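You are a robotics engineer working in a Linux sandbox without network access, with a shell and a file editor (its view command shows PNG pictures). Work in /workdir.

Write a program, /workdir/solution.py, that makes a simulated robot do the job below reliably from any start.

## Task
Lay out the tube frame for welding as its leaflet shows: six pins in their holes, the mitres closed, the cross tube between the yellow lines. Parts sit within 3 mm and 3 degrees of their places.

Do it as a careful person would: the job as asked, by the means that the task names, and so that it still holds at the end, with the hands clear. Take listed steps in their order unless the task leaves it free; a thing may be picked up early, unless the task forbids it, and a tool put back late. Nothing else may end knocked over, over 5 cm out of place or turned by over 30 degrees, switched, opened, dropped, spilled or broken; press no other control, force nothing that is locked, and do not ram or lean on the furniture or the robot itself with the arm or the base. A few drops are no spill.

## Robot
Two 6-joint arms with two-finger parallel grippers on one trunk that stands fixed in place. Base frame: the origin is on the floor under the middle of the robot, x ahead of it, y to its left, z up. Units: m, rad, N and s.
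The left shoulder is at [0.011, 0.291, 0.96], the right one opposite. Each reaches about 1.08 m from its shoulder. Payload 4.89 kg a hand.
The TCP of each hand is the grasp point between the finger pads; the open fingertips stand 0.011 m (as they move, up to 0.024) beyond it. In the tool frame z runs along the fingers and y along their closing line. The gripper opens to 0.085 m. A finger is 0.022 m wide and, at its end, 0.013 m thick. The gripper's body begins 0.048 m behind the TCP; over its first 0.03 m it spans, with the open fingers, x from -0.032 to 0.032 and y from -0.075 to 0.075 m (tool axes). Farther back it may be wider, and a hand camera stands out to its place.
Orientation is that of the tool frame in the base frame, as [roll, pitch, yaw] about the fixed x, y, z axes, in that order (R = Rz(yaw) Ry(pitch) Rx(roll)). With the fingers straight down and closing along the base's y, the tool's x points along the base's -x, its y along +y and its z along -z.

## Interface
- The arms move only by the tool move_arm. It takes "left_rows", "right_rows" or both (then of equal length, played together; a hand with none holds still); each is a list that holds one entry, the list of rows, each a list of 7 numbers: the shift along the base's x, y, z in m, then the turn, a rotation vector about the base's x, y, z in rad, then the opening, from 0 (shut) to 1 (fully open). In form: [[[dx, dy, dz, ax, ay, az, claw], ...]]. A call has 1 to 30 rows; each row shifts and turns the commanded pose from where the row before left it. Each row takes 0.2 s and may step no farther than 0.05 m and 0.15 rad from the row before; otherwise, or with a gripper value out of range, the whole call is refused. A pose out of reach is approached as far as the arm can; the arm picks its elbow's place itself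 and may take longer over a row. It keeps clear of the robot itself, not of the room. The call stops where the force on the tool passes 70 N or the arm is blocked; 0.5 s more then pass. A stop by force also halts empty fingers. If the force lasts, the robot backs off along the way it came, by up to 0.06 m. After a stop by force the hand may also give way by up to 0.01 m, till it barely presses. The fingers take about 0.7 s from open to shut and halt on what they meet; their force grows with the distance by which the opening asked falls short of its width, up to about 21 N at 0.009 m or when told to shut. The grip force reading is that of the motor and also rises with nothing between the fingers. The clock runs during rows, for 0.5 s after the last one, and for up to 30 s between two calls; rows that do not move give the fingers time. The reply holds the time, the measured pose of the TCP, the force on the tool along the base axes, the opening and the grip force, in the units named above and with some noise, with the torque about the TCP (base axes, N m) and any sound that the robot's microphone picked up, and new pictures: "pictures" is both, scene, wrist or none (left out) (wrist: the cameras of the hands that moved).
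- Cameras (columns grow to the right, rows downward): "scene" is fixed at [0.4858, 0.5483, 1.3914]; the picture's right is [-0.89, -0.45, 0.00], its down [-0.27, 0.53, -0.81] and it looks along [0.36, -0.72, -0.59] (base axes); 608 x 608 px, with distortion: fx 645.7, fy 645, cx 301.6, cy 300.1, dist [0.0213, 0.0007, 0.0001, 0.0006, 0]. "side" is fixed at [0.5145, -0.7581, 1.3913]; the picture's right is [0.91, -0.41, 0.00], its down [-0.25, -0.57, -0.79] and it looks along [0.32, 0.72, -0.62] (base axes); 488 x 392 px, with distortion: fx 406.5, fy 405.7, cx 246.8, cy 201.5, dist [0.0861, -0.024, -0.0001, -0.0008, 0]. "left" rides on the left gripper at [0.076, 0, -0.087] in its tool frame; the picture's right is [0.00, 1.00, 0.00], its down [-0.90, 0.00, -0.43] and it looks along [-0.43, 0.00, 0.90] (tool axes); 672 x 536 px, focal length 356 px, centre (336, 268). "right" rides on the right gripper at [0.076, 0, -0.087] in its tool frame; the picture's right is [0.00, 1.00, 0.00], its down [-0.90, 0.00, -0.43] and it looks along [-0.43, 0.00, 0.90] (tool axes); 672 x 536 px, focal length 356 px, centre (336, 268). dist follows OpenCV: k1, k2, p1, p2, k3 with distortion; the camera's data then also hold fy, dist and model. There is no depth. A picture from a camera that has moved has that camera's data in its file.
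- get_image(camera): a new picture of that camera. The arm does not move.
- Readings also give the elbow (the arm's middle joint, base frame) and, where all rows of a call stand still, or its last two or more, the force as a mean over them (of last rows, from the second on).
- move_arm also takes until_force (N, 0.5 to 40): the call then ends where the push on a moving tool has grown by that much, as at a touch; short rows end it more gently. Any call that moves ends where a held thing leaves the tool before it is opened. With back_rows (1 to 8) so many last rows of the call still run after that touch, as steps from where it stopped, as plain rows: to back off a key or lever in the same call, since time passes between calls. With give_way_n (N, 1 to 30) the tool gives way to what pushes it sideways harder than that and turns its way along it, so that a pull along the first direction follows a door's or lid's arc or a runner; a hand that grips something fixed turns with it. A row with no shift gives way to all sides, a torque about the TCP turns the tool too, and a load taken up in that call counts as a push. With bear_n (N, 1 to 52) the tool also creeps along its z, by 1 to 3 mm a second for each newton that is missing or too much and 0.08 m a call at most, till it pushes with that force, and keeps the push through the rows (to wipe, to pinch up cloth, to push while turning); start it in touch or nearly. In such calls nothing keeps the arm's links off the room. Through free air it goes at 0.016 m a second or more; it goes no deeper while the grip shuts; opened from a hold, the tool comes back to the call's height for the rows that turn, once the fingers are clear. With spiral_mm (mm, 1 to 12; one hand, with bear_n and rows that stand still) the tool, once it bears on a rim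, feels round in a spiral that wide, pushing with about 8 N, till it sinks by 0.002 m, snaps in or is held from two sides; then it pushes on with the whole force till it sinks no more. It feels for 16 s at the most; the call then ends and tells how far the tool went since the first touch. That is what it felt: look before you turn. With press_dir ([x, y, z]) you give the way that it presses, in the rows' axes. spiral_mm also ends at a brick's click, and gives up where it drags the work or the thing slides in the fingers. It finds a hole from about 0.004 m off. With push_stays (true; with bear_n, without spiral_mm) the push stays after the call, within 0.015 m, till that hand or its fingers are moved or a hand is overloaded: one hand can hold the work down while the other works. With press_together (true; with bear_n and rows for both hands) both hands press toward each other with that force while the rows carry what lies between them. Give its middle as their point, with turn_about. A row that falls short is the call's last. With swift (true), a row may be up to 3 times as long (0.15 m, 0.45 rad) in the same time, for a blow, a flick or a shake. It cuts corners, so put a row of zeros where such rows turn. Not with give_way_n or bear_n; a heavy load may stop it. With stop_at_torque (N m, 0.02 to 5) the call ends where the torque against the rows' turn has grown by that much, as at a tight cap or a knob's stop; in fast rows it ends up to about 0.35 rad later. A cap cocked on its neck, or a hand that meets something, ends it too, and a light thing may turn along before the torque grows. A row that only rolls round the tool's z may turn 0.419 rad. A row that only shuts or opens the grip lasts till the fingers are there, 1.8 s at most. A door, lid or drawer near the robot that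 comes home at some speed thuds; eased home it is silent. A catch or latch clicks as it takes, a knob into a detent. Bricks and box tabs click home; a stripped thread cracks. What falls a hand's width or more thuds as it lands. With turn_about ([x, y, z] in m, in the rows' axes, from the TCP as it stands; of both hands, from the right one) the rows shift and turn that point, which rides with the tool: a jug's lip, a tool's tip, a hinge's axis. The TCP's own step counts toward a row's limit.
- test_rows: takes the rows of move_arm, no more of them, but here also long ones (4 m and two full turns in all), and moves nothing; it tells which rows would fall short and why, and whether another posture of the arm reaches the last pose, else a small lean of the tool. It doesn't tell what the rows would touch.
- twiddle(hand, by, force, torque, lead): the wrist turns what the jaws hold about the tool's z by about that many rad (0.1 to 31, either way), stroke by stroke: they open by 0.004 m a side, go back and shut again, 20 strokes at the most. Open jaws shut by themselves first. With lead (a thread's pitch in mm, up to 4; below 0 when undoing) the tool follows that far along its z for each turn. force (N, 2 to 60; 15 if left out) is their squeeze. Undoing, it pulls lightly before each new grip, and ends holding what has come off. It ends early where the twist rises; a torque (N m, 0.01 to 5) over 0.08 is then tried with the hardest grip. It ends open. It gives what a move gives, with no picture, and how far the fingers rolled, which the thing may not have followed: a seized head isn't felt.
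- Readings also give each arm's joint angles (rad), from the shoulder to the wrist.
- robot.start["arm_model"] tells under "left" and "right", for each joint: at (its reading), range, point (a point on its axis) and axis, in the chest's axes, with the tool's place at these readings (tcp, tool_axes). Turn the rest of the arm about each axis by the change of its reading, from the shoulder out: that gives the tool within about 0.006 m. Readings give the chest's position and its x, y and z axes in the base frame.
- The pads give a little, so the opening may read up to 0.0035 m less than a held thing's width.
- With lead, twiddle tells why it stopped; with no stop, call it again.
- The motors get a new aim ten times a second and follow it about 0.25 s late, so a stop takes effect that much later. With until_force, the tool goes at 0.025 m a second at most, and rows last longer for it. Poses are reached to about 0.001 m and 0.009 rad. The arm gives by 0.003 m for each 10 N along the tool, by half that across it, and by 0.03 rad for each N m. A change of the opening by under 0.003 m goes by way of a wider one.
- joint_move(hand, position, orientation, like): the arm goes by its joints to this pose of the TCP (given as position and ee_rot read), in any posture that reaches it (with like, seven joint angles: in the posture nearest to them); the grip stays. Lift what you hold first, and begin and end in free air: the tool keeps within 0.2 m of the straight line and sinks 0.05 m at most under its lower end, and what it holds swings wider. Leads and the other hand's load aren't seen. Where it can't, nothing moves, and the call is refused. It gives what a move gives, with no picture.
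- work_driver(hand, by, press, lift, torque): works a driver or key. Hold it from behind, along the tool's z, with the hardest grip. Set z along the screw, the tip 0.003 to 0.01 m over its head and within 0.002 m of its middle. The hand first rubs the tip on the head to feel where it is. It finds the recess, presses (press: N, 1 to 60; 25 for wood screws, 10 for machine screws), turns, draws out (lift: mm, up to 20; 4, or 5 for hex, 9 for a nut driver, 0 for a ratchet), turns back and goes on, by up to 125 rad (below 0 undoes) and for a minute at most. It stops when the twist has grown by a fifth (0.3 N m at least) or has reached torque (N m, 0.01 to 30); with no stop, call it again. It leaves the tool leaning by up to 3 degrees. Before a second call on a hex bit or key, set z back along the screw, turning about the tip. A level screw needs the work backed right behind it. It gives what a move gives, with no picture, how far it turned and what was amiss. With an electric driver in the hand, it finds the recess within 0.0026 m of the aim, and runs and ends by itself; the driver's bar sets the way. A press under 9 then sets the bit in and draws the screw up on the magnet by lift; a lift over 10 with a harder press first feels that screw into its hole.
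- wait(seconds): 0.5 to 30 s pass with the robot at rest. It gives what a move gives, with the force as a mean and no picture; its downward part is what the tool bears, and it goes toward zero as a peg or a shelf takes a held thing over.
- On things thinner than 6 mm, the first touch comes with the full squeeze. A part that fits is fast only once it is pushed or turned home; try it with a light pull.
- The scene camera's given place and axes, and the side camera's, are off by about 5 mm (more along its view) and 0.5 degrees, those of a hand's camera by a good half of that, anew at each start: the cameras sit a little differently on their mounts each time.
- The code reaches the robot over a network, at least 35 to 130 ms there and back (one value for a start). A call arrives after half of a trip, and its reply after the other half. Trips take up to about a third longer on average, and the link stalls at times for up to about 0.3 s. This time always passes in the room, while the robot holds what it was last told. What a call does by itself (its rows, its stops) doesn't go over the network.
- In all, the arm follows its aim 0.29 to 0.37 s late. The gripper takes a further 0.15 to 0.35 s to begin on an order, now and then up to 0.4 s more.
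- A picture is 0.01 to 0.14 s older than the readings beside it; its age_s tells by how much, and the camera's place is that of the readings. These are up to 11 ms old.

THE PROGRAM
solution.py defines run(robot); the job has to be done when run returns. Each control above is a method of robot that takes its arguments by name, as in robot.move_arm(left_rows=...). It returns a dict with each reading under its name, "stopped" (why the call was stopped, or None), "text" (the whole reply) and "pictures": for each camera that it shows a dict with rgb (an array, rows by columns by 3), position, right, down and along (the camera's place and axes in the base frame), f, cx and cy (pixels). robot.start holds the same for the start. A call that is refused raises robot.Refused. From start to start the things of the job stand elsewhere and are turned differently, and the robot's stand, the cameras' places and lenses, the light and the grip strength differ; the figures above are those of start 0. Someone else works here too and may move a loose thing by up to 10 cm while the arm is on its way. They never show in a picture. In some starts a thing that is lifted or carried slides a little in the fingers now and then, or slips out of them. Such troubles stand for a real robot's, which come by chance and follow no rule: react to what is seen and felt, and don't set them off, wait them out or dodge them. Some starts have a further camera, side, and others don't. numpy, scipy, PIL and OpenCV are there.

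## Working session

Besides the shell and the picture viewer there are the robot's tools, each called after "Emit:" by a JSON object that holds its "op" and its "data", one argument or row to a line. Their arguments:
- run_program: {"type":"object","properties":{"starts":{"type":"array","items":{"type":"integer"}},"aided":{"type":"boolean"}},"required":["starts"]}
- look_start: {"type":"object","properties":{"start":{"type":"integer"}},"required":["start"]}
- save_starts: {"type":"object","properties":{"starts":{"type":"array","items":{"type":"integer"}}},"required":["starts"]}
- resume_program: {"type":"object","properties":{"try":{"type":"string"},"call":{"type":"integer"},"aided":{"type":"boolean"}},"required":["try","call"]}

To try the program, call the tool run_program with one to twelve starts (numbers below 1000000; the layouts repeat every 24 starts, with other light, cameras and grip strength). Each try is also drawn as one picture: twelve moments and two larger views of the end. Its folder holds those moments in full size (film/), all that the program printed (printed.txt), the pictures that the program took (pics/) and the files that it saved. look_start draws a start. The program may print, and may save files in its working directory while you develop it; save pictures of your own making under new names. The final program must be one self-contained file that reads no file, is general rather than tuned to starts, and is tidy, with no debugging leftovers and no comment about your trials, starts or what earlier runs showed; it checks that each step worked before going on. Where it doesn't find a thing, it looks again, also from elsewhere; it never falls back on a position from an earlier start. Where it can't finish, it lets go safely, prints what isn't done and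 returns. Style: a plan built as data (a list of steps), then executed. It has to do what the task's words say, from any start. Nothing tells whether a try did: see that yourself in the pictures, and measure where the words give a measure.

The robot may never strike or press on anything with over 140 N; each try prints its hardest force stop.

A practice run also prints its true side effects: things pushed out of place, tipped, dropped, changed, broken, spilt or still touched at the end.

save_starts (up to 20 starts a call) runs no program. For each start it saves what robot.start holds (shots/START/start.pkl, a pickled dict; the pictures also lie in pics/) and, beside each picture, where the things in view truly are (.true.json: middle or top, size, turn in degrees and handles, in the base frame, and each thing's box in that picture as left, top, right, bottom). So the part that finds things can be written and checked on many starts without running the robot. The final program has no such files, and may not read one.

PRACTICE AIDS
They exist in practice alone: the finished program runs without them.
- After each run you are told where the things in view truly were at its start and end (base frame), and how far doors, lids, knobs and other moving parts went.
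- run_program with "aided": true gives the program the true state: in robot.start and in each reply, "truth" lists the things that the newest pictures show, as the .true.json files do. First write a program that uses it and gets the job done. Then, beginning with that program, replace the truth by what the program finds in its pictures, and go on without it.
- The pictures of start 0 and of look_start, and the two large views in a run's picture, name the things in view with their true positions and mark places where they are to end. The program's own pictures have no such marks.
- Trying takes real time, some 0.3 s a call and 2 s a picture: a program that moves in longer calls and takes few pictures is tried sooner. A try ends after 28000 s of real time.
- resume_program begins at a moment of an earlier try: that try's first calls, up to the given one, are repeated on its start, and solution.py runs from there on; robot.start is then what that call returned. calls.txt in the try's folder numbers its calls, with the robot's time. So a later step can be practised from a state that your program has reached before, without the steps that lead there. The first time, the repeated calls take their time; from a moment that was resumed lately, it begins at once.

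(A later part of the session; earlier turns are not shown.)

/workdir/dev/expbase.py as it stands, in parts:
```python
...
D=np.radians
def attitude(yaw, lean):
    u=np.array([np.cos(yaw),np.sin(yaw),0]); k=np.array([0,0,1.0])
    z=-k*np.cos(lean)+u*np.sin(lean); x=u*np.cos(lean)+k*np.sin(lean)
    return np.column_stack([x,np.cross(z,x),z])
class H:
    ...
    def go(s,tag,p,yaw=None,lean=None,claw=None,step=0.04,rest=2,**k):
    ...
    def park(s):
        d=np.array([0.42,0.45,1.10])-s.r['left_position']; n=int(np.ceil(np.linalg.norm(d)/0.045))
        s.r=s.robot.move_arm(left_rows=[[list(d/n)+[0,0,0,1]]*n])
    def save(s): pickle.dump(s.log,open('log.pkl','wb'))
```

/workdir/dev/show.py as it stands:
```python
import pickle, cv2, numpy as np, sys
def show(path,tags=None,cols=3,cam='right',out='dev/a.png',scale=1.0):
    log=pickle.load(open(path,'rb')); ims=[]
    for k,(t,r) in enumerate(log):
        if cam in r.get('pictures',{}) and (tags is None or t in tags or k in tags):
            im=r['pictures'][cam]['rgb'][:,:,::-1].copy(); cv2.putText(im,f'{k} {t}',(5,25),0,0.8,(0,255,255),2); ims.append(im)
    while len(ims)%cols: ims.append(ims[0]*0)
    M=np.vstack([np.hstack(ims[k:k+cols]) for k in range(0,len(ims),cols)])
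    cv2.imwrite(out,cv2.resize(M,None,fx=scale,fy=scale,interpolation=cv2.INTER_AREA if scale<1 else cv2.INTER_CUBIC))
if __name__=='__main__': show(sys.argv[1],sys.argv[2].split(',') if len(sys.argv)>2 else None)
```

View /workdir/dev/a.png

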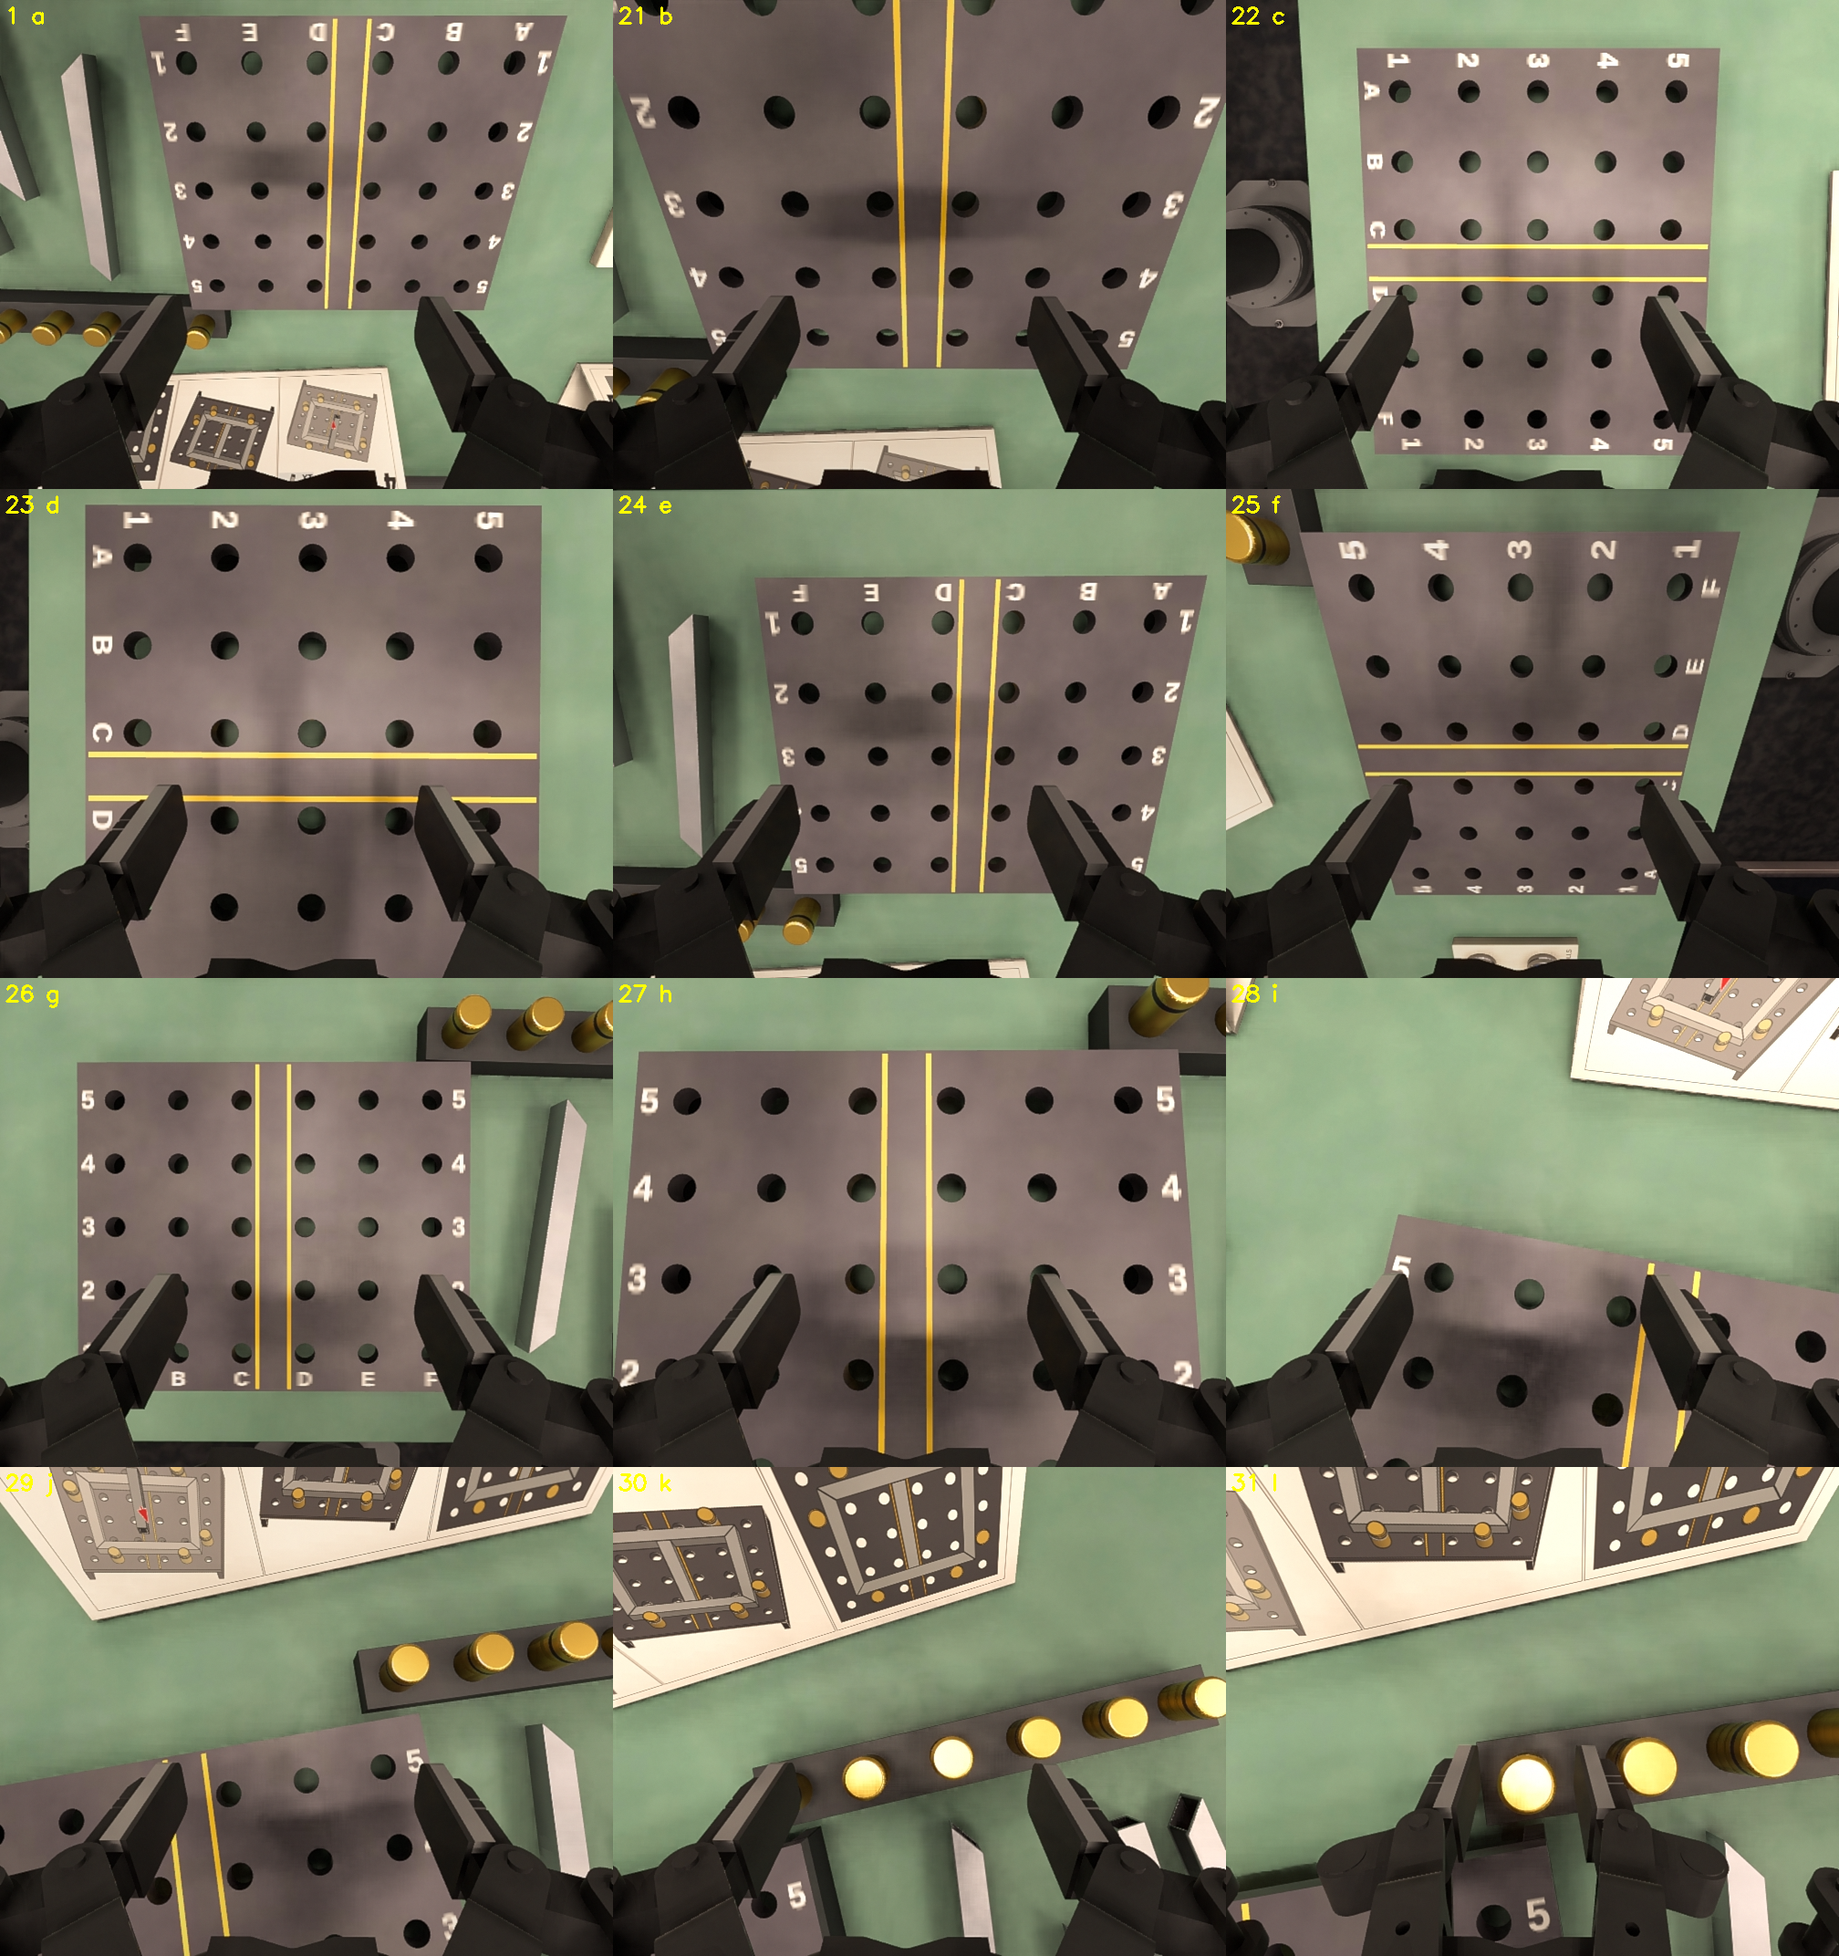

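```bash
cd /workdir; cat > dev/cal.py <<'E'
import numpy as np, pickle, cv2, sys
from scipy.spatial.transform import Rotation as Rot
from scipy.optimize import least_squares
from scipy.ndimage import gaussian_filter1d
class View:
    def __init__(s,pic,m=np.zeros(6)):
        s.pic=pic; s.rgb=pic['rgb'].astype('f4'); s.set(m)
    def set(s,m):
        pic=s.pic
        R=np.column_stack([pic['right'],pic['down'],pic['along']]); U,_,Vt=np.linalg.svd(R); R=U@Vt
        s.p=pic['position']+R@m[:3]; s.R=R@Rot.from_rotvec(m[3:6]).as_matrix(); s.f=pic['f']*(1+(m[6] if len(m)>6 else 0)); s.c=np.array([pic['cx'],pic['cy']])+(m[7:9] if len(m)>7 else 0); s.k=m[9] if len(m)>9 else 0
        return s
    def px(s,P):
        q=(P-s.p)@s.R; n=q[...,:2]/q[...,2:]
        return n*(1+s.k*(n**2).sum(-1,keepdims=True))*s.f+s.c
    def at(s,P):
        uv=s.px(P).astype('f4'); sh=uv.shape[:-1]; uv=uv.reshape(-1,sh[-1],2)
        return cv2.remap(s.rgb,uv,None,cv2.INTER_CUBIC,borderValue=(np.nan,)*3).reshape(*sh,3)
def holes(pl):
    g=np.array([[(j-2)*.05,(2.5-i)*.05,0] for i in range(6) for j in range(5)])
    return Rot.from_rotvec([0,0,pl[3]]).apply(g)+pl[:3]
def hole(v,c,span):
    a=np.arange(32)*2*np.pi/32; d=np.c_[np.cos(a),np.sin(a),0*a]; r=0.008+np.arange(-span,span+1e-9,0.0001)
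    I=v.at(c+d[:,None]*r[None,:,None])[...,0]
    if np.isnan(I).any(): return
    G=gaussian_filter1d(I,3,axis=1,order=1); k=G.argmax(1); 
    ok=(k>0)&(k<len(r)-1); k=np.clip(k,1,len(r)-2); i=np.arange(32)
    off=0.5*(G[i,k-1]-G[i,k+1])/np.minimum(G[i,k-1]-2*G[i,k]+G[i,k+1],-1e-9)
    rr=r[k]+off*1e-4; ok&=G[i,k]>0.3
    if ok.sum()<26: return
    pts=(d*rr[:,None])[ok,:2]
    f=least_squares(lambda x:np.linalg.norm(pts-x[:2],axis=1)-x[2],[0,0,0.008],loss='cauchy',f_scale=1e-4,x_scale=1e-3)
    if (np.abs(f.fun)<0.0003).sum()<26 or abs(f.x[2]-0.008)>0.0006: return
    return c+[f.x[0],f.x[1],0],f.x[2]
def calib(pics,pl,n=6,verbose=True):
    m=np.zeros(n); vs=[View(p,m) for p in pics]
    for span in (0.005,0.003,0.0015):
        obs=[]; rad=[]
        for v in vs:
            v.set(m); o=[]
            for k,c in enumerate(holes(pl)):
                h=hole(v,c,span)
                if h: o.append((k,*v.px(h[0]))); rad.append(h[1])
            obs.append(np.array(o).reshape(-1,3))
        def res(x,sep=False):
            H=holes(x[:4]); r=[(v.set(x[4:]).px(H[o[:,0].astype(int)])-o[:,1:]) for v,o in zip(vs,obs)]
            return r if sep else np.concatenate(r).ravel()
        f=least_squares(res,np.r_[pl,m],loss='soft_l1',f_scale=0.3,x_scale='jac'); pl=f.x[:4]; m=f.x[4:]
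    if verbose:
        print('plate',pl.round(5),'mount',(m[:3]*1000).round(2),np.degrees(m[3:6]).round(3),m[6:].round(4),'rms',f.fun.std().round(3),'rad',np.median(rad))
        for r in res(f.x,True): print('  ',len(r),r.mean(0).round(2),r.std(0).round(2))
    return pl,m
if __name__=='__main__':
    log=pickle.load(open('runs/005_start0/log.pkl','rb'))
    pics=[r['pictures']['right'] for t,r in log if t in list('abcdefghij')]
    calib(pics,np.array([0.784,0.085,0.78,0]))
    calib(pics,np.array([0.784,0.085,0.78,0]),10)
E
python3 dev/cal.py
```

```text
plate [ 7.8584e-01  8.5470e-02  7.8228e-01 -7.0000e-04] mount [3.06 1.21 2.24] [ 0.198 -0.261 -0.147] [] rms 0.137 rad 0.007971724265808989
   30 [ 0.07 -0.16] [0.07 0.05]
   21 [0.   0.06] [0.07 0.06]
   25 [0.04 0.18] [0.06 0.07]
   21 [ 0.01 -0.06] [0.13 0.11]
   27 [-0.04 -0.04] [0.09 0.06]
   27 [-0.03  0.06] [0.13 0.11]
   25 [-0.07  0.21] [0.12 0.07]
   18 [ 0.02 -0.18] [0.13 0.11]
   7 [-0.03  0.04] [0.15 0.08]
   8 [ 0.01 -0.2 ] [0.08 0.05]
plate [ 7.8583e-01  8.5470e-02  7.8233e-01 -6.5000e-04] mount [3.03 1.11 2.19] [ 0.251 -0.265 -0.149] [-3.00e-04 -6.87e-02 -5.41e-01  9.00e-04] rms 0.13 rad 0.00796978495720728
   30 [ 0.06 -0.19] [0.06 0.05]
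   21 [0.02 0.1 ] [0.06 0.07]
   25 [0.04 0.16] [0.06 0.06]
   21 [ 0.01 -0.03] [0.12 0.11]
   27 [-0.04 -0.06] [0.07 0.07]
   27 [-0.04  0.06] [0.12 0.09]
   25 [-0.08  0.16] [0.13 0.08]
   18 [ 0.03 -0.17] [0.12 0.1 ]
   7 [0.01 0.09] [0.05 0.04]
   8 [-0.01 -0.18] [0.05 0.04]
```

```bash
cd /workdir; cat dev/expbase.py > solution.py; cat >> solution.py <<'E'
def run(robot):
    h=H(robot); W=dict(pictures='wrist')
    # left camera looks level toward -y
    p0=np.array(h.r['left_position']); p1=np.array([0.60,0.17,1.06]); n=20
    Rs=[attitude(np.pi-np.pi/2*i/n,-D(65)*i/n) for i in range(n+1)]
    h.r=robot.move_arm(left_rows=[[list(map(float,list((p1-p0)/n)+list(Rot.from_matrix(Rs[i+1]@Rs[i].T).as_rotvec())+[1])) for i in range(n)]])
    print(h.r['text'])
    def left(tag):
        r=robot.get_image(camera='left'); h.log.append((tag,r)); print(tag, list(r.keys()))
    h.go('a',[0.60,-0.05,0.97],claw=0.35,rest=6); left('side')
    h.go('a',[0.60,-0.05,0.97],D(270),claw=0.35,rest=6); left('front35')
    h.go('a',[0.60,-0.05,0.97],D(270),claw=0.6,rest=6); left('front60')
    h.go('a',[0.80,-0.10,0.92],D(350),D(32),claw=0.42)
    h.go('above',[0.947,-0.066,0.84],**W)
    h.go('down',[0.947,-0.066,0.7965],step=0.02,**W)
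    h.go('shut',h.p,claw=0,rest=5,**W)
    h.go('up',h.p+[0,0,0.05],step=0.01,**W)
    h.go('show',[0.80,-0.10,0.92]); h.go('show',[0.60,-0.05,0.97],**W); left('pin')
    p1=np.array([0.42,0.45,1.10]); d=p1-h.r['left_position']
    h.r=robot.move_arm(left_rows=[[list(map(float,list(d/n)+list(Rot.from_matrix(Rs[n-i-1]@Rs[n-i].T).as_rotvec())+[1])) for i in range(n)]])
    h.go('over',[0.886,0.160,0.87],D(370),**W)
    h.go('over2',[0.886,0.160,0.838],**W)
    for i in range(12):
        r=h.go('in',h.p-[0,0,0.0025],rest=2)
        if abs(r['right_mean force'][2])>15: break
    h.go('open',h.p,claw=0.45,rest=5,**W)
    h.go('up',h.p+[0,0,0.05],**W)
    # a long tube
    h.go('a',[0.785,-0.157,0.90],D(352),D(22),claw=0.38,**W)
    h.go('a',[0.785,-0.157,0.82],**W)
    h.go('down',[0.785,-0.157,0.770],step=0.02,**W)
    h.go('shut',h.p,claw=0,rest=5,**W)
    h.go('up',h.p+[0,0,0.09],step=0.02,**W)
    h.go('over',[0.786-0.076,0.085,0.86],D(270),**W)
    h.go('over',[0.786-0.076,0.085,0.818],**W)
    h.go('touch',[0.786-0.076,0.085,0.808],until_force=4,rest=0,**W)
    h.go('still',h.p)
    h.go('open',h.p,claw=0.38,rest=5,**W)
    h.go('up',h.p+[0,0,0.05],**W)
    h.go('view',[0.76,0.06,0.93],D(360),D(25),claw=1,**W)
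    h.save()
E
```

```text
(no output)
```

Emit:
{"op": "run_program", "data": {
  "starts": [0],
  "aided": true
}}

```text
start 0: the program ran to its end; ended at 88 s after 44 calls; force stops 0; side effects: none; picture: runs/006_start0/film.png
truly, at the start (base frame, m): locating pin middle [0.947, -0.066, 0.77], turned -92.0 degrees; locating pin middle [0.945, -0.12, 0.77], turned -92.0 degrees; locating pin middle [0.944, -0.174, 0.77], turned -92.0 degrees; locating pin middle [0.942, -0.228, 0.77], turned -92.0 degrees; locating pin middle [0.94, -0.282, 0.77], turned -92.0 degrees; locating pin middle [0.938, -0.336, 0.77], turned -92.0 degrees; long mitred tube middle [0.785, -0.157, 0.75], turned 172.0 degrees; short mitred tube middle [0.718, -0.232, 0.75], turned 178.0 degrees; short mitred tube middle [0.784, -0.337, 0.75], turned 6.0 degrees; long mitred tube middle [0.843, -0.422, 0.75], turned -3.0 degrees; cross tube middle [0.799, -0.286, 0.75], turned 2.0 degrees
truly, at the end (base frame, m): locating pin middle [0.886, 0.16, 0.786], turned -71.0 degrees; locating pin middle [0.945, -0.12, 0.77], turned -92.0 degrees; locating pin middle [0.944, -0.174, 0.77], turned -92.0 degrees; locating pin middle [0.942, -0.228, 0.77], turned -92.0 degrees; locating pin middle [0.94, -0.282, 0.77], turned -92.0 degrees; locating pin middle [0.938, -0.336, 0.77], turned -92.0 degrees; long mitred tube middle [0.71, 0.085, 0.792], turned 90.0 degrees; short mitred tube middle [0.718, -0.232, 0.75], turned 178.0 degrees; short mitred tube middle [0.784, -0.337, 0.75], turned 6.0 degrees; long mitred tube middle [0.843, -0.422, 0.75], turned -3.0 degrees; cross tube middle [0.799, -0.286, 0.75], turned 2.0 degrees; black pin block middle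 [0.943, -0.201, 0.753], turned -92.0 degrees; new roll middle [0.766, 0.405, 0.758], turned -90.0 degrees; roll board middle [0.801, 0.405, 0.75], turned -90.0 degrees; new roll middle [0.846, 0.405, 0.758], turned -90.0 degrees; leaflet middle [1.143, -0.046, 0.873], turned -87.0 degrees
, 2.494, 1.703, -2.81] None []
a 66.9 cmd [ 0.785 -0.157  0.82 ] err [1.1 1.4 2.1] rot [-0.08  0.01  0.06] F [0.2, -0.02, -0.32] T [0.05, -0.01, -0.03] open 0.0327 0.0 q [0.216, 0.757, 0.0, 1.531, 2.651, 1.703, -2.81] None []
down 68.7 cmd [ 0.785 -0.157  0.77 ] err [0.  0.2 1.2] rot [-0.1  -0.1   0.06] F [-0.1, 0.16, 0.02] T [-0.02, 0.0, 0.04] open 0.0327 0.0 q [0.215, 0.838, 0.0, 1.545, 2.744, 1.702, -2.812] None []
shut 71.0 cmd [ 0.785 -0.157  0.77 ] err [0.  0.1 1.4] rot [-0.1  -0.1  -0.06] F [0.0, -0.21, 0.08] T [-0.01, -0.18, -0.08] open 0.0201 20.6 q [0.215, 0.838, 0.0, 1.545, 2.745, 1.703, -2.81] None []
up 73.2 cmd [ 0.785 -0.157  0.86 ] err [1.  0.8 1.6] rot [-0.08  0.01  0.06] F [-0.03, 0.36, -1.99] T [0.03, 0.01, 0.0] open 0.0201 21.0 q [0.216, 0.698, 0.0, 1.515, 2.576, 1.703, -2.812] None []
over 76.5 cmd [0.71  0.085 0.86 ] err [0.9 1.4 0.4] rot [-0.12 -0.02  0.11] F [-0.64, 0.05, -1.93] T [-0.01, -0.03, 0.06] open 0.0201 20.8 q [0.59, 1.133, 0.0, 0.524, 1.435, 1.888, -0.946] None []
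over 78.1 cmd [0.71  0.085 0.818] err [0.1 0.6 0.8] rot [-0.12 -0.02  0.11] F [0.6, 0.29, -2.48] T [-0.03, 0.02, -0.04] open 0.0201 20.6 q [0.59, 1.152, 0.0, 0.593, 1.524, 1.888, -0.948] None []
touch 79.4 cmd [0.71  0.085 0.808] err [-0.1  0.1  5.6] rot [-0.17 -0.02  0.11] F [-1.1, -0.4, -1.4] T [-0.06, -0.04, -0.06] open 0.0201 21.6 q [0.59, 1.155, 0.0, 0.599, 1.532, 1.89, -0.948] stopped in row 1 (right hand): the force on the tool changed by as much as was asked; the commanded pose now lies on the row's line, as far along as the tool got ["stopped in row 1 (right hand): the force on the tool changed by as much as was asked; the commanded pose now lies on the row's line, as far along as the tool got"]
still 80.8 cmd [0.71  0.085 0.808] err [-0.   0.1  5.9] rot [-0.12 -0.02  0.11] F [-0.08, 0.15, -2.28] T [-0.03, 0.01, 0.01] open 0.0201 20.5 q [0.59, 1.155, 0.0, 0.6, 1.532, 1.888, -0.948] None []
open 83.1 cmd [0.71  0.085 0.808] err [0.1 0.1 5.9] rot [-0.12 -0.02  0.11] F [-0.03, 0.11, -0.4] T [0.02, 0.02, -0.01] open 0.0328 0.1 q [0.59, 1.155, 0.0, 0.599, 1.532, 1.888, -0.948] None []
up 84.7 cmd [0.71  0.085 0.858] err [1.1 1.2 4.9] rot [-0.12 -0.02  0.11] F [-0.16, 0.02, 0.32] T [0.0, 0.03, -0.01] open 0.0328 0.1 q [0.59, 1.133, 0.0, 0.517, 1.429, 1.888, -0.948] None []
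view 88.3 cmd [0.76 0.06 0.93] err [1.4 0.4 5.5] rot [ 0.02 -0.21  0.01] F [-0.26, 0.32, 0.23] T [0.0, -0.01, 0.01] open 0.085 0.1 q [0.501, 0.78, 0.0, 1.171, 2.344, 1.777, -2.683] None []
```

```bash
cd /workdir; grep -E "^(above|down|shut|up|over|in|open|show|side)" runs/006_start0/printed.txt | sed 's/q \[[^]]*\]//' | cut -c1-190 | head -24; python3 - <<'E'
import sys; sys.path.insert(0,'dev')
from show import *
show('runs/006_start0/log.pkl',['side','front35','front60','pin'],2,'left','dev/b.png')
log=pickle.load(open('runs/006_start0/log.pkl','rb'))
print([(k,t) for k,(t,r) in enumerate(log) if 'right' in r['pictures']])
show('runs/006_start0/log.pkl',['shut','up','over2','open','touch','view','over'],3,scale=0.85)
E
```

```text
side ['stopped', 'text', 'taken', 'truth', 'pictures']
above 20.9 cmd [ 0.947 -0.066  0.84 ] err [-0.2  0.1 -1. ] rot [-0.25  0.13  0.03] F [0.91, 0.28, 0.18] T [-0.04, 0.01, -0.01] open 0.0361 0.1  None []
down 22.7 cmd [ 0.947  -0.066   0.7965] err [0.4 0.7 0.1] rot [-0.26  0.08  0.03] F [0.34, 0.02, 0.08] T [0.04, -0.03, -0.01] open 0.0361 0.1  None []
shut 25.1 cmd [ 0.947  -0.066   0.7965] err [0.4 0.6 0.3] rot [-0.26  0.08  0.03] F [0.17, -0.3, 0.33] T [0.01, 0.01, -0.01] open 0.0259 20.5  None []
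up 27.5 cmd [ 0.947  -0.066   0.8465] err [ 0.6  1.2 -0.1] rot [-0.17  0.06 -0.02] F [-0.01, 0.16, -1.49] T [0.03, 0.0, 0.03] open 0.0259 21.2  None []
show 29.6 cmd [ 0.8  -0.1   0.92] err [-1.9  2.2  0.2] rot [-0.25  0.13  0.03] F [-1.15, -0.1, -1.55] T [-0.02, -0.01, -0.01] open 0.0259 20.7  None []
show 31.9 cmd [ 0.6  -0.05  0.97] err [-1.   2.1 -1.7] rot [-0.25  0.13  0.03] F [-0.87, -0.18, -1.6] T [0.0, 0.02, 0.01] open 0.0259 21.1  None []
over 39.9 cmd [0.886 0.16  0.87 ] err [0.4 0.5 0.7] rot [-0.01 -0.09 -0.11] F [0.91, 0.8, -1.11] T [0.0, 0.0, 0.01] open 0.0259 21.1  None []
over2 41.3 cmd [0.886 0.16  0.838] err [-0.2 -0.5  0.3] rot [-0.01 -0.09 -0.11] F [-0.12, -0.09, -1.67] T [-0.02, 0.0, 0.0] open 0.0259 20.3  None []
in 42.6 cmd [0.886  0.16   0.8355] err [-0.4 -0.3  0.3] rot [-0.01 -0.09 -0.11] F [0.15, 0.09, -1.66] T [0.05, 0.02, 0.04] open 0.0259 20.6  None []
in 44.0 cmd [0.886 0.16  0.833] err [ 0.7  0.2 -0.2] rot [-0.01 -0.09 -0.11] F [0.34, 0.2, -1.41] T [0.0, -0.05, 0.02] open 0.0259 20.6  None []
in 45.3 cmd [0.886  0.16   0.8305] err [ 0.2  0.5 -0.6] rot [-0.25 -0.13 -0.09] F [0.31, -2.06, -0.84] T [-0.08, -0.02, -0.03] open 0.0259 21.0  None []
in 46.7 cmd [0.886 0.16  0.828] err [ 0.1  0.5 -0.1] rot [-0.25 -0.13 -0.2 ] F [0.54, -1.83, -0.88] T [-0.12, -0.03, 0.0] open 0.0259 20.8  None []
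in 48.0 cmd [0.886  0.16   0.8255] err [ 0.2  0.5 -0.1] rot [-0.06 -0.1  -0.08] F [-0.08, -1.13, -1.16] T [-0.02, 0.01, 0.01] open 0.0259 20.7  None []
in 49.4 cmd [0.886 0.16  0.823] err [ 0.2  0.4 -0.2] rot [-0.   -0.09 -0.1 ] F [-0.06, -0.25, -1.47] T [-0.03, 0.0, 0.0] open 0.0259 21.0  None []
in 50.7 cmd [0.886  0.16   0.8205] err [ 0.6 -0.4 -0.3] rot [-0.   -0.09 -0.1 ] F [-0.55, 0.32, -1.28] T [-0.02, 0.01, -0.01] open 0.0259 20.7  None []
in 52.0 cmd [0.886 0.16  0.818] err [ 0.4  0.2 -0.2] rot [-0.06 -0.1  -0.08] F [-1.31, -1.32, -0.95] T [-0.02, 0.01, 0.02] open 0.0259 20.8  None []
in 53.4 cmd [0.886  0.16   0.8155] err [0.8 0.5 0.1] rot [-0.   -0.09 -0.1 ] F [-0.44, -0.39, -1.34] T [-0.01, 0.02, -0.01] open 0.0259 21.0  None []
in 54.7 cmd [0.886 0.16  0.813] err [ 0.7  0.3 -0. ] rot [-0.   -0.09 -0.1 ] F [-0.61, -0.18, -1.6] T [-0.01, 0.05, 0.0] open 0.0259 20.9  None []
in 56.1 cmd [0.886  0.16   0.8105] err [0.6 0.3 2.4] rot [-0.06 -0.1  -0.08] F [-0.12, -0.18, 2.6] T [-0.07, 0.07, -0.01] open 0.0259 20.5  None []
in 57.4 cmd [0.886 0.16  0.808] err [0.6 0.3 4.8] rot [-0.04 -0.21 -0.02] F [0.01, -2.2, 5.57] T [-0.08, 0.06, 0.0] open 0.0259 20.8  None []
open 60.6 cmd [0.886 0.16  0.808] err [0.6 0.3 4.9] rot [-0.06 -0.1  -0.02] F [0.26, 0.1, -0.04] T [-0.03, -0.02, 0.0] open 0.0379 0.0  None []
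up 62.2 cmd [0.886 0.16  0.858] err [ 1.  -0.6 -0.2] rot [-0.06 -0.1  -0.02] F [-0.12, -0.01, 0.29] T [-0.04, 0.05, -0.01] open 0.0379 0.0  None []
down 68.7 cmd [ 0.785 -0.157  0.77 ] err [0.  0.2 1.2] rot [-0.1  -0.1   0.06] F [-0.1, 0.16, 0.02] T [-0.02, 0.0, 0.04] open 0.0327 0.0  None []
[(0, 'start'), (8, 'above'), (9, 'down'), (10, 'shut'), (11, 'up'), (13, 'show'), (15, 'over'), (16, 'over2'), (29, 'open'), (30, 'up'), (31, 'a'), (32, 'a'), (33, 'down'), (34, 'shut'), (35, 'up'), (36, 'over'), (37, 'over'), (38, 'touch'), (40, 'open'), (41, 'up'), (42, 'view')]
```

View /workdir/dev/b.png

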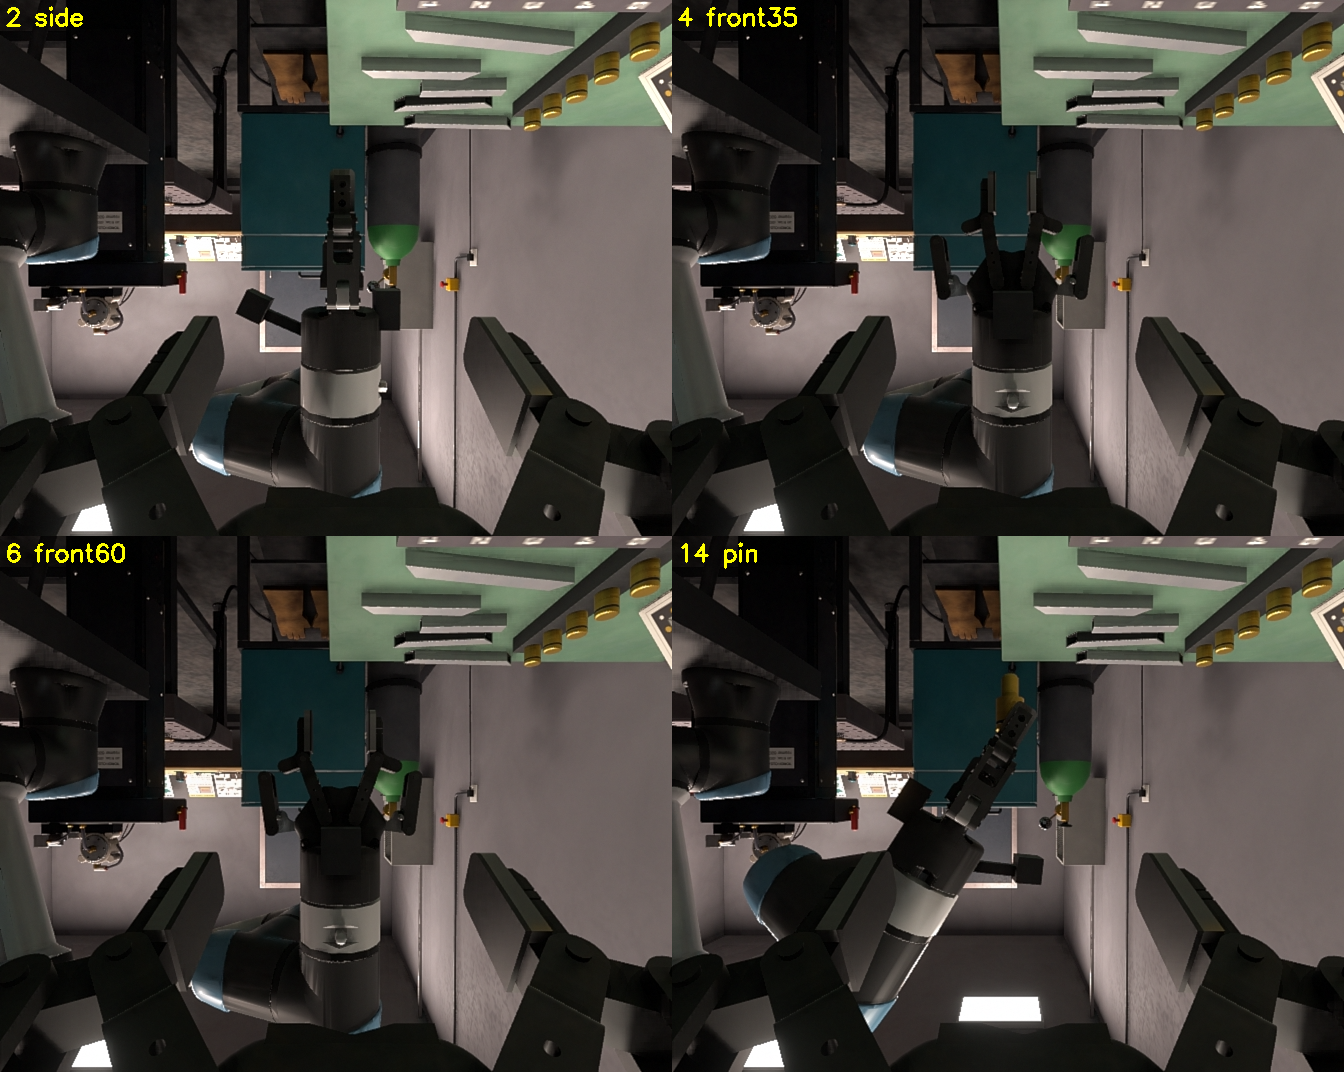

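View /workdir/dev/a.png

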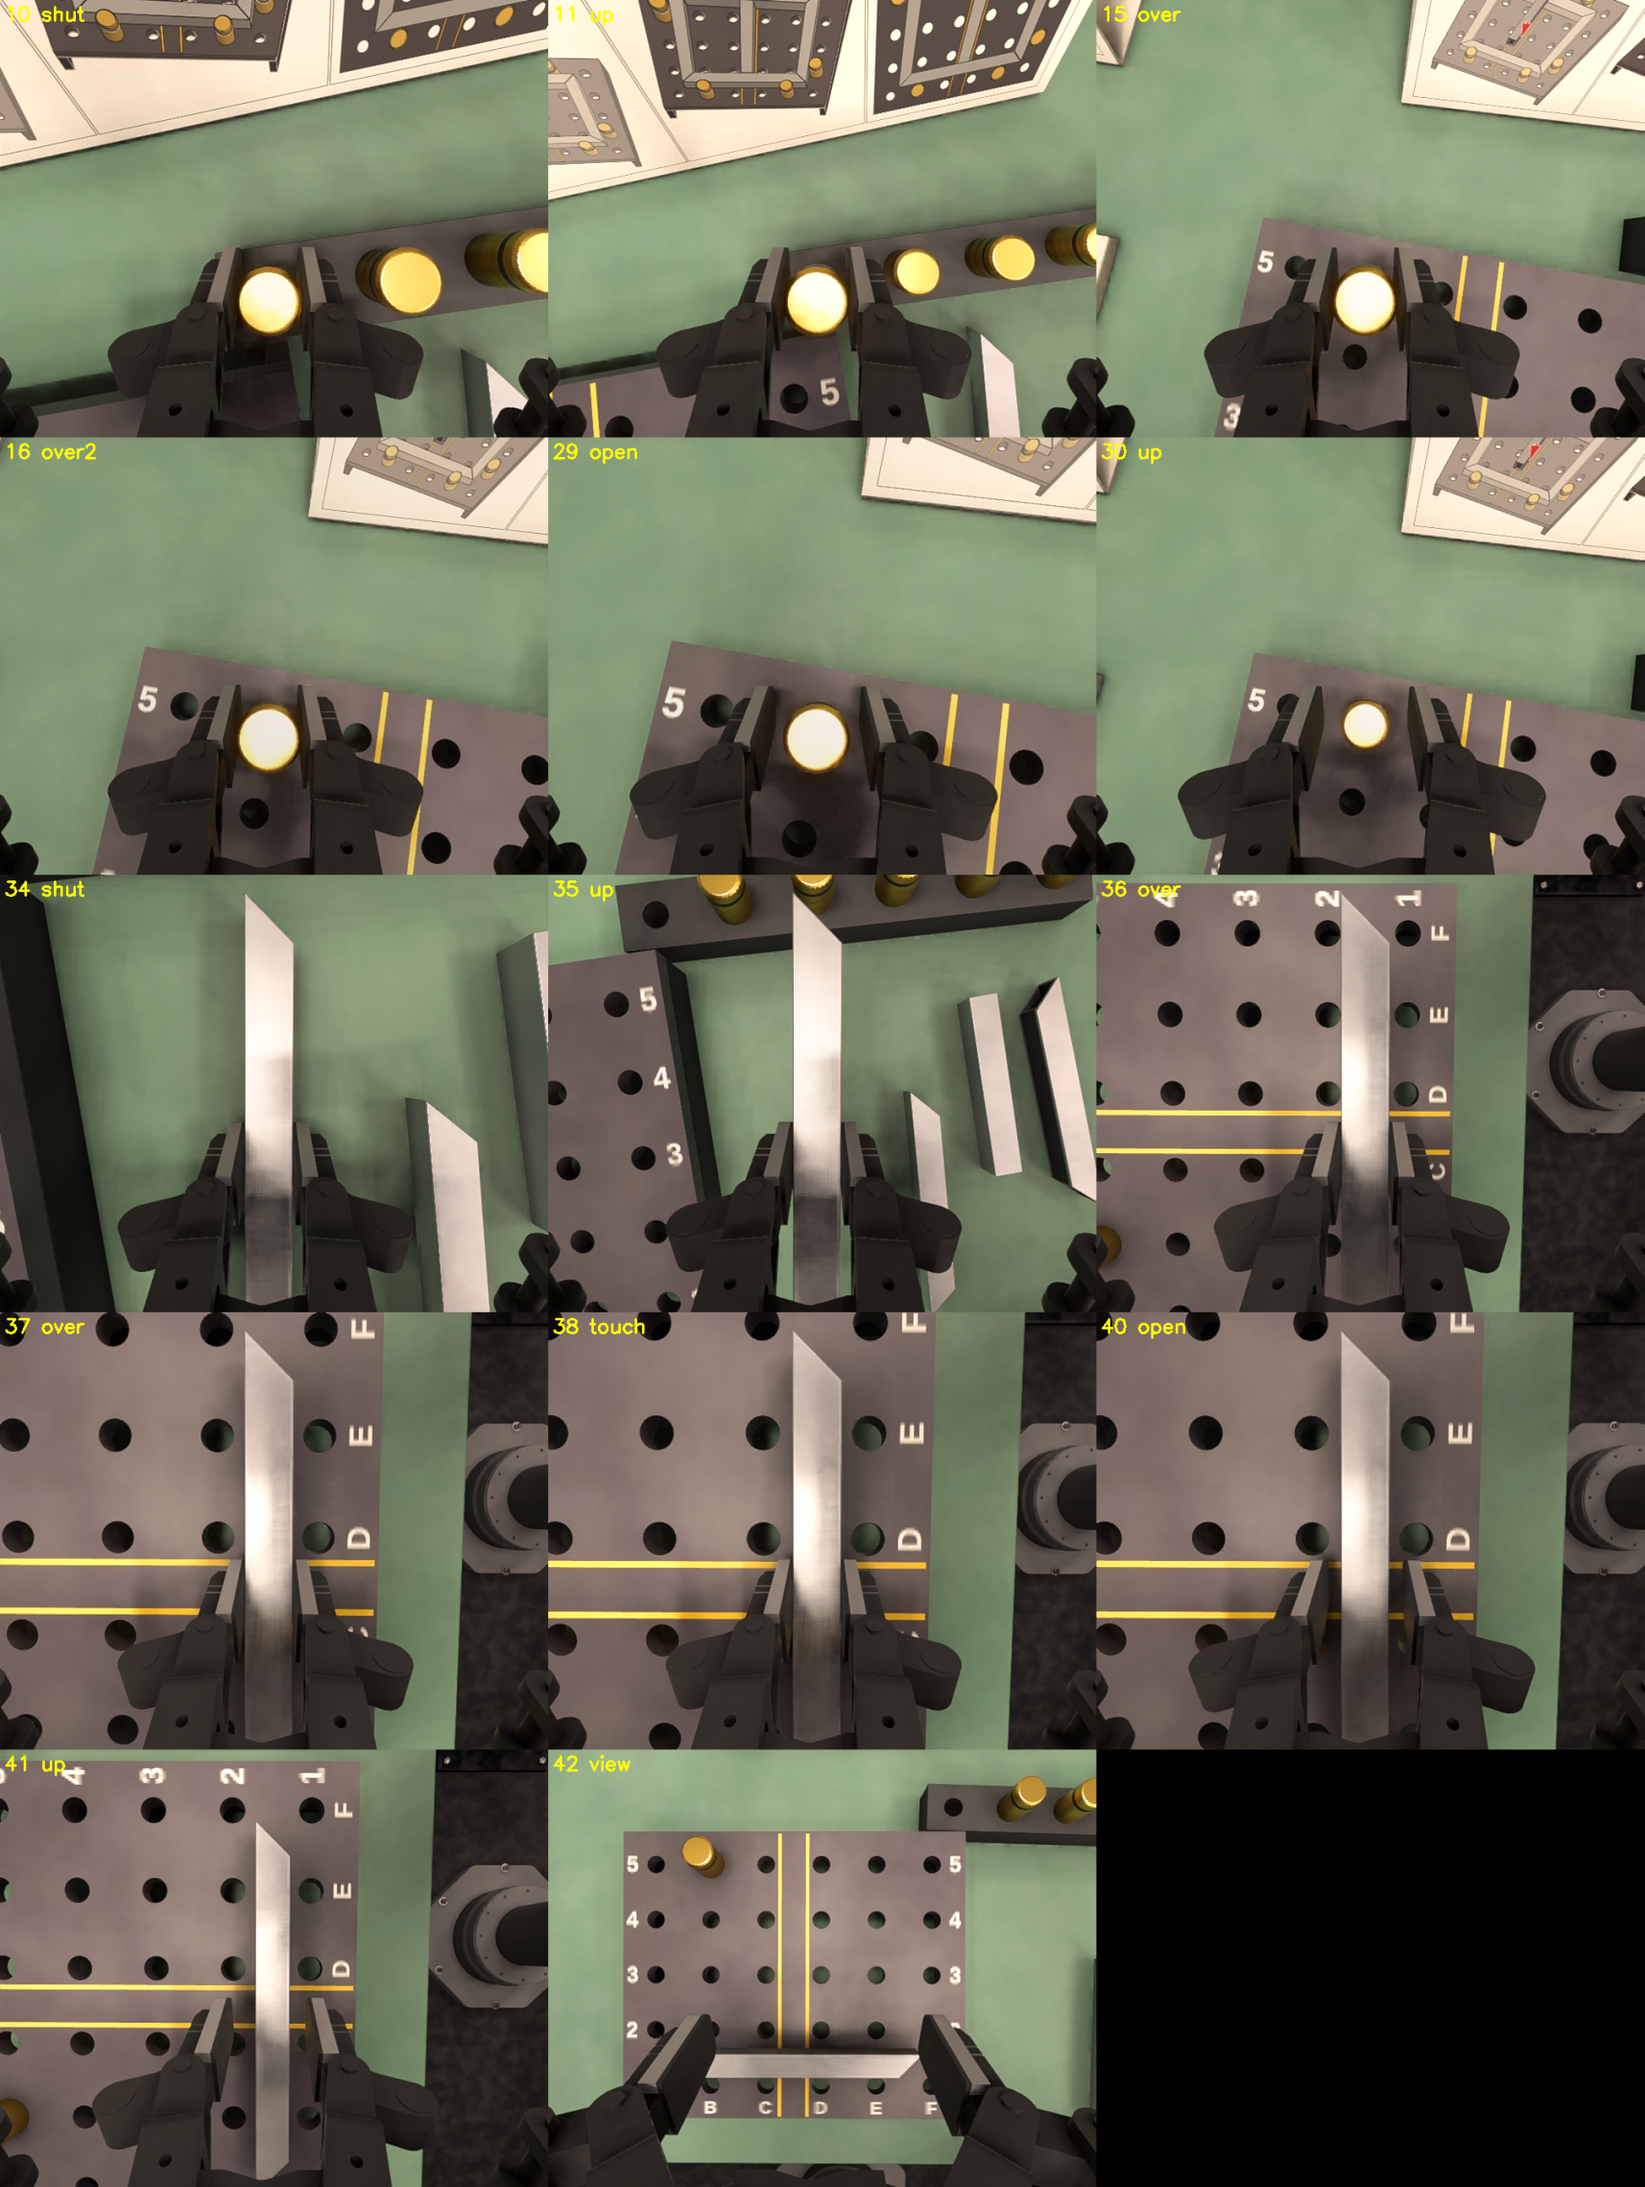

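```bash
cd /workdir; python3 - <<'E'
import sys; sys.path.insert(0,'dev')
from cal import *
log=pickle.load(open('runs/006_start0/log.pkl','rb'))
print(log[2][1]['text'][:400]); print(log[2][1]['taken']); print(log[10][1]['truth'][:1])
ims=[]
for k in (2,4,14):
    v=View(log[k][1]['pictures']['left']); tcp=np.array(log[k-1][1]['right_position'])
    s=0.0004; a=np.arange(-0.12,0.12,s); b=np.arange(0.16,-0.07,-s)
    A,B=np.meshgrid(a,b); P=tcp+np.stack([A,0*A,B],-1)
    im=(255*(np.nan_to_num(v.at(P)).clip(0,255)/255)**0.5).astype('u1')[:,:,::-1].copy()
    for t in np.arange(-0.12,0.121,0.02): cv2.line(im,(int((t+.12)/s),0),(int((t+.12)/s),im.shape[0]),(0,255,0) if abs(t)>1e-6 else (0,0,255),1)
    for t in np.arange(-0.06,0.161,0.02): cv2.line(im,(0,int((.16-t)/s)),(im.shape[1],int((.16-t)/s)),(0,255,0) if abs(t)>1e-6 else (0,0,255),1)
    ims.append(im)
cv2.imwrite('dev/a.png',np.hstack(ims))
E
```

```text
taken

[{'name': 'locating pin', 'centre': [0.947, -0.065, 0.77], 'size': [0.026, 0.026, 0.052], 'yaw': -91.0, 'tilt': 0, 'foot_top_z': [0.744, 0.796]}]
```

View /workdir/dev/a.png

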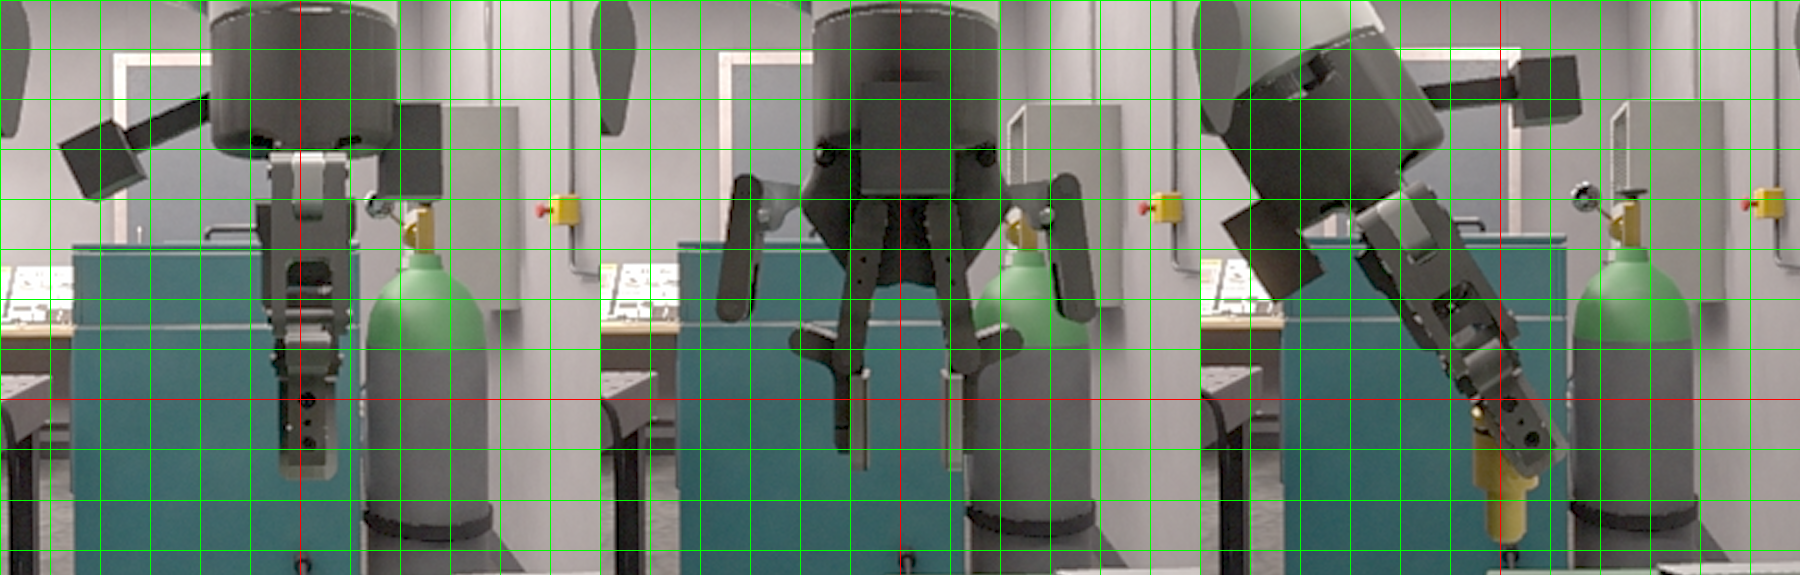

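```bash
cd /workdir; cat dev/expbase.py > solution.py; cat >> solution.py <<'E'
def run(robot):
    h=H(robot); h.park(); W=dict(pictures='wrist')
    import builtins
    global print
    print=lambda *a,**k: None
    h.go('c0',[0.75,0.03,0.98],**W)
    h.go('c1',[0.76,0.03,0.88],D(180),D(10),**W)
    h.go('c2',[0.78,0.0,0.90],D(270),D(10),**W)
    h.go('c3',[0.74,0.04,0.89],D(360),D(30),**W)
    h.go('s0',[0.66,-0.28,1.05],D(345),D(25),**W)
    h.go('s1',[0.86,-0.26,0.96],D(345),D(25),**W)
    h.go('s2',[0.74,-0.36,0.92],D(335),D(25),claw=0.4,**W)
    h.go('s3',[0.76,-0.2,0.92],D(180),D(22),**W)
    h.save()
E
```

```text
(no output)
```

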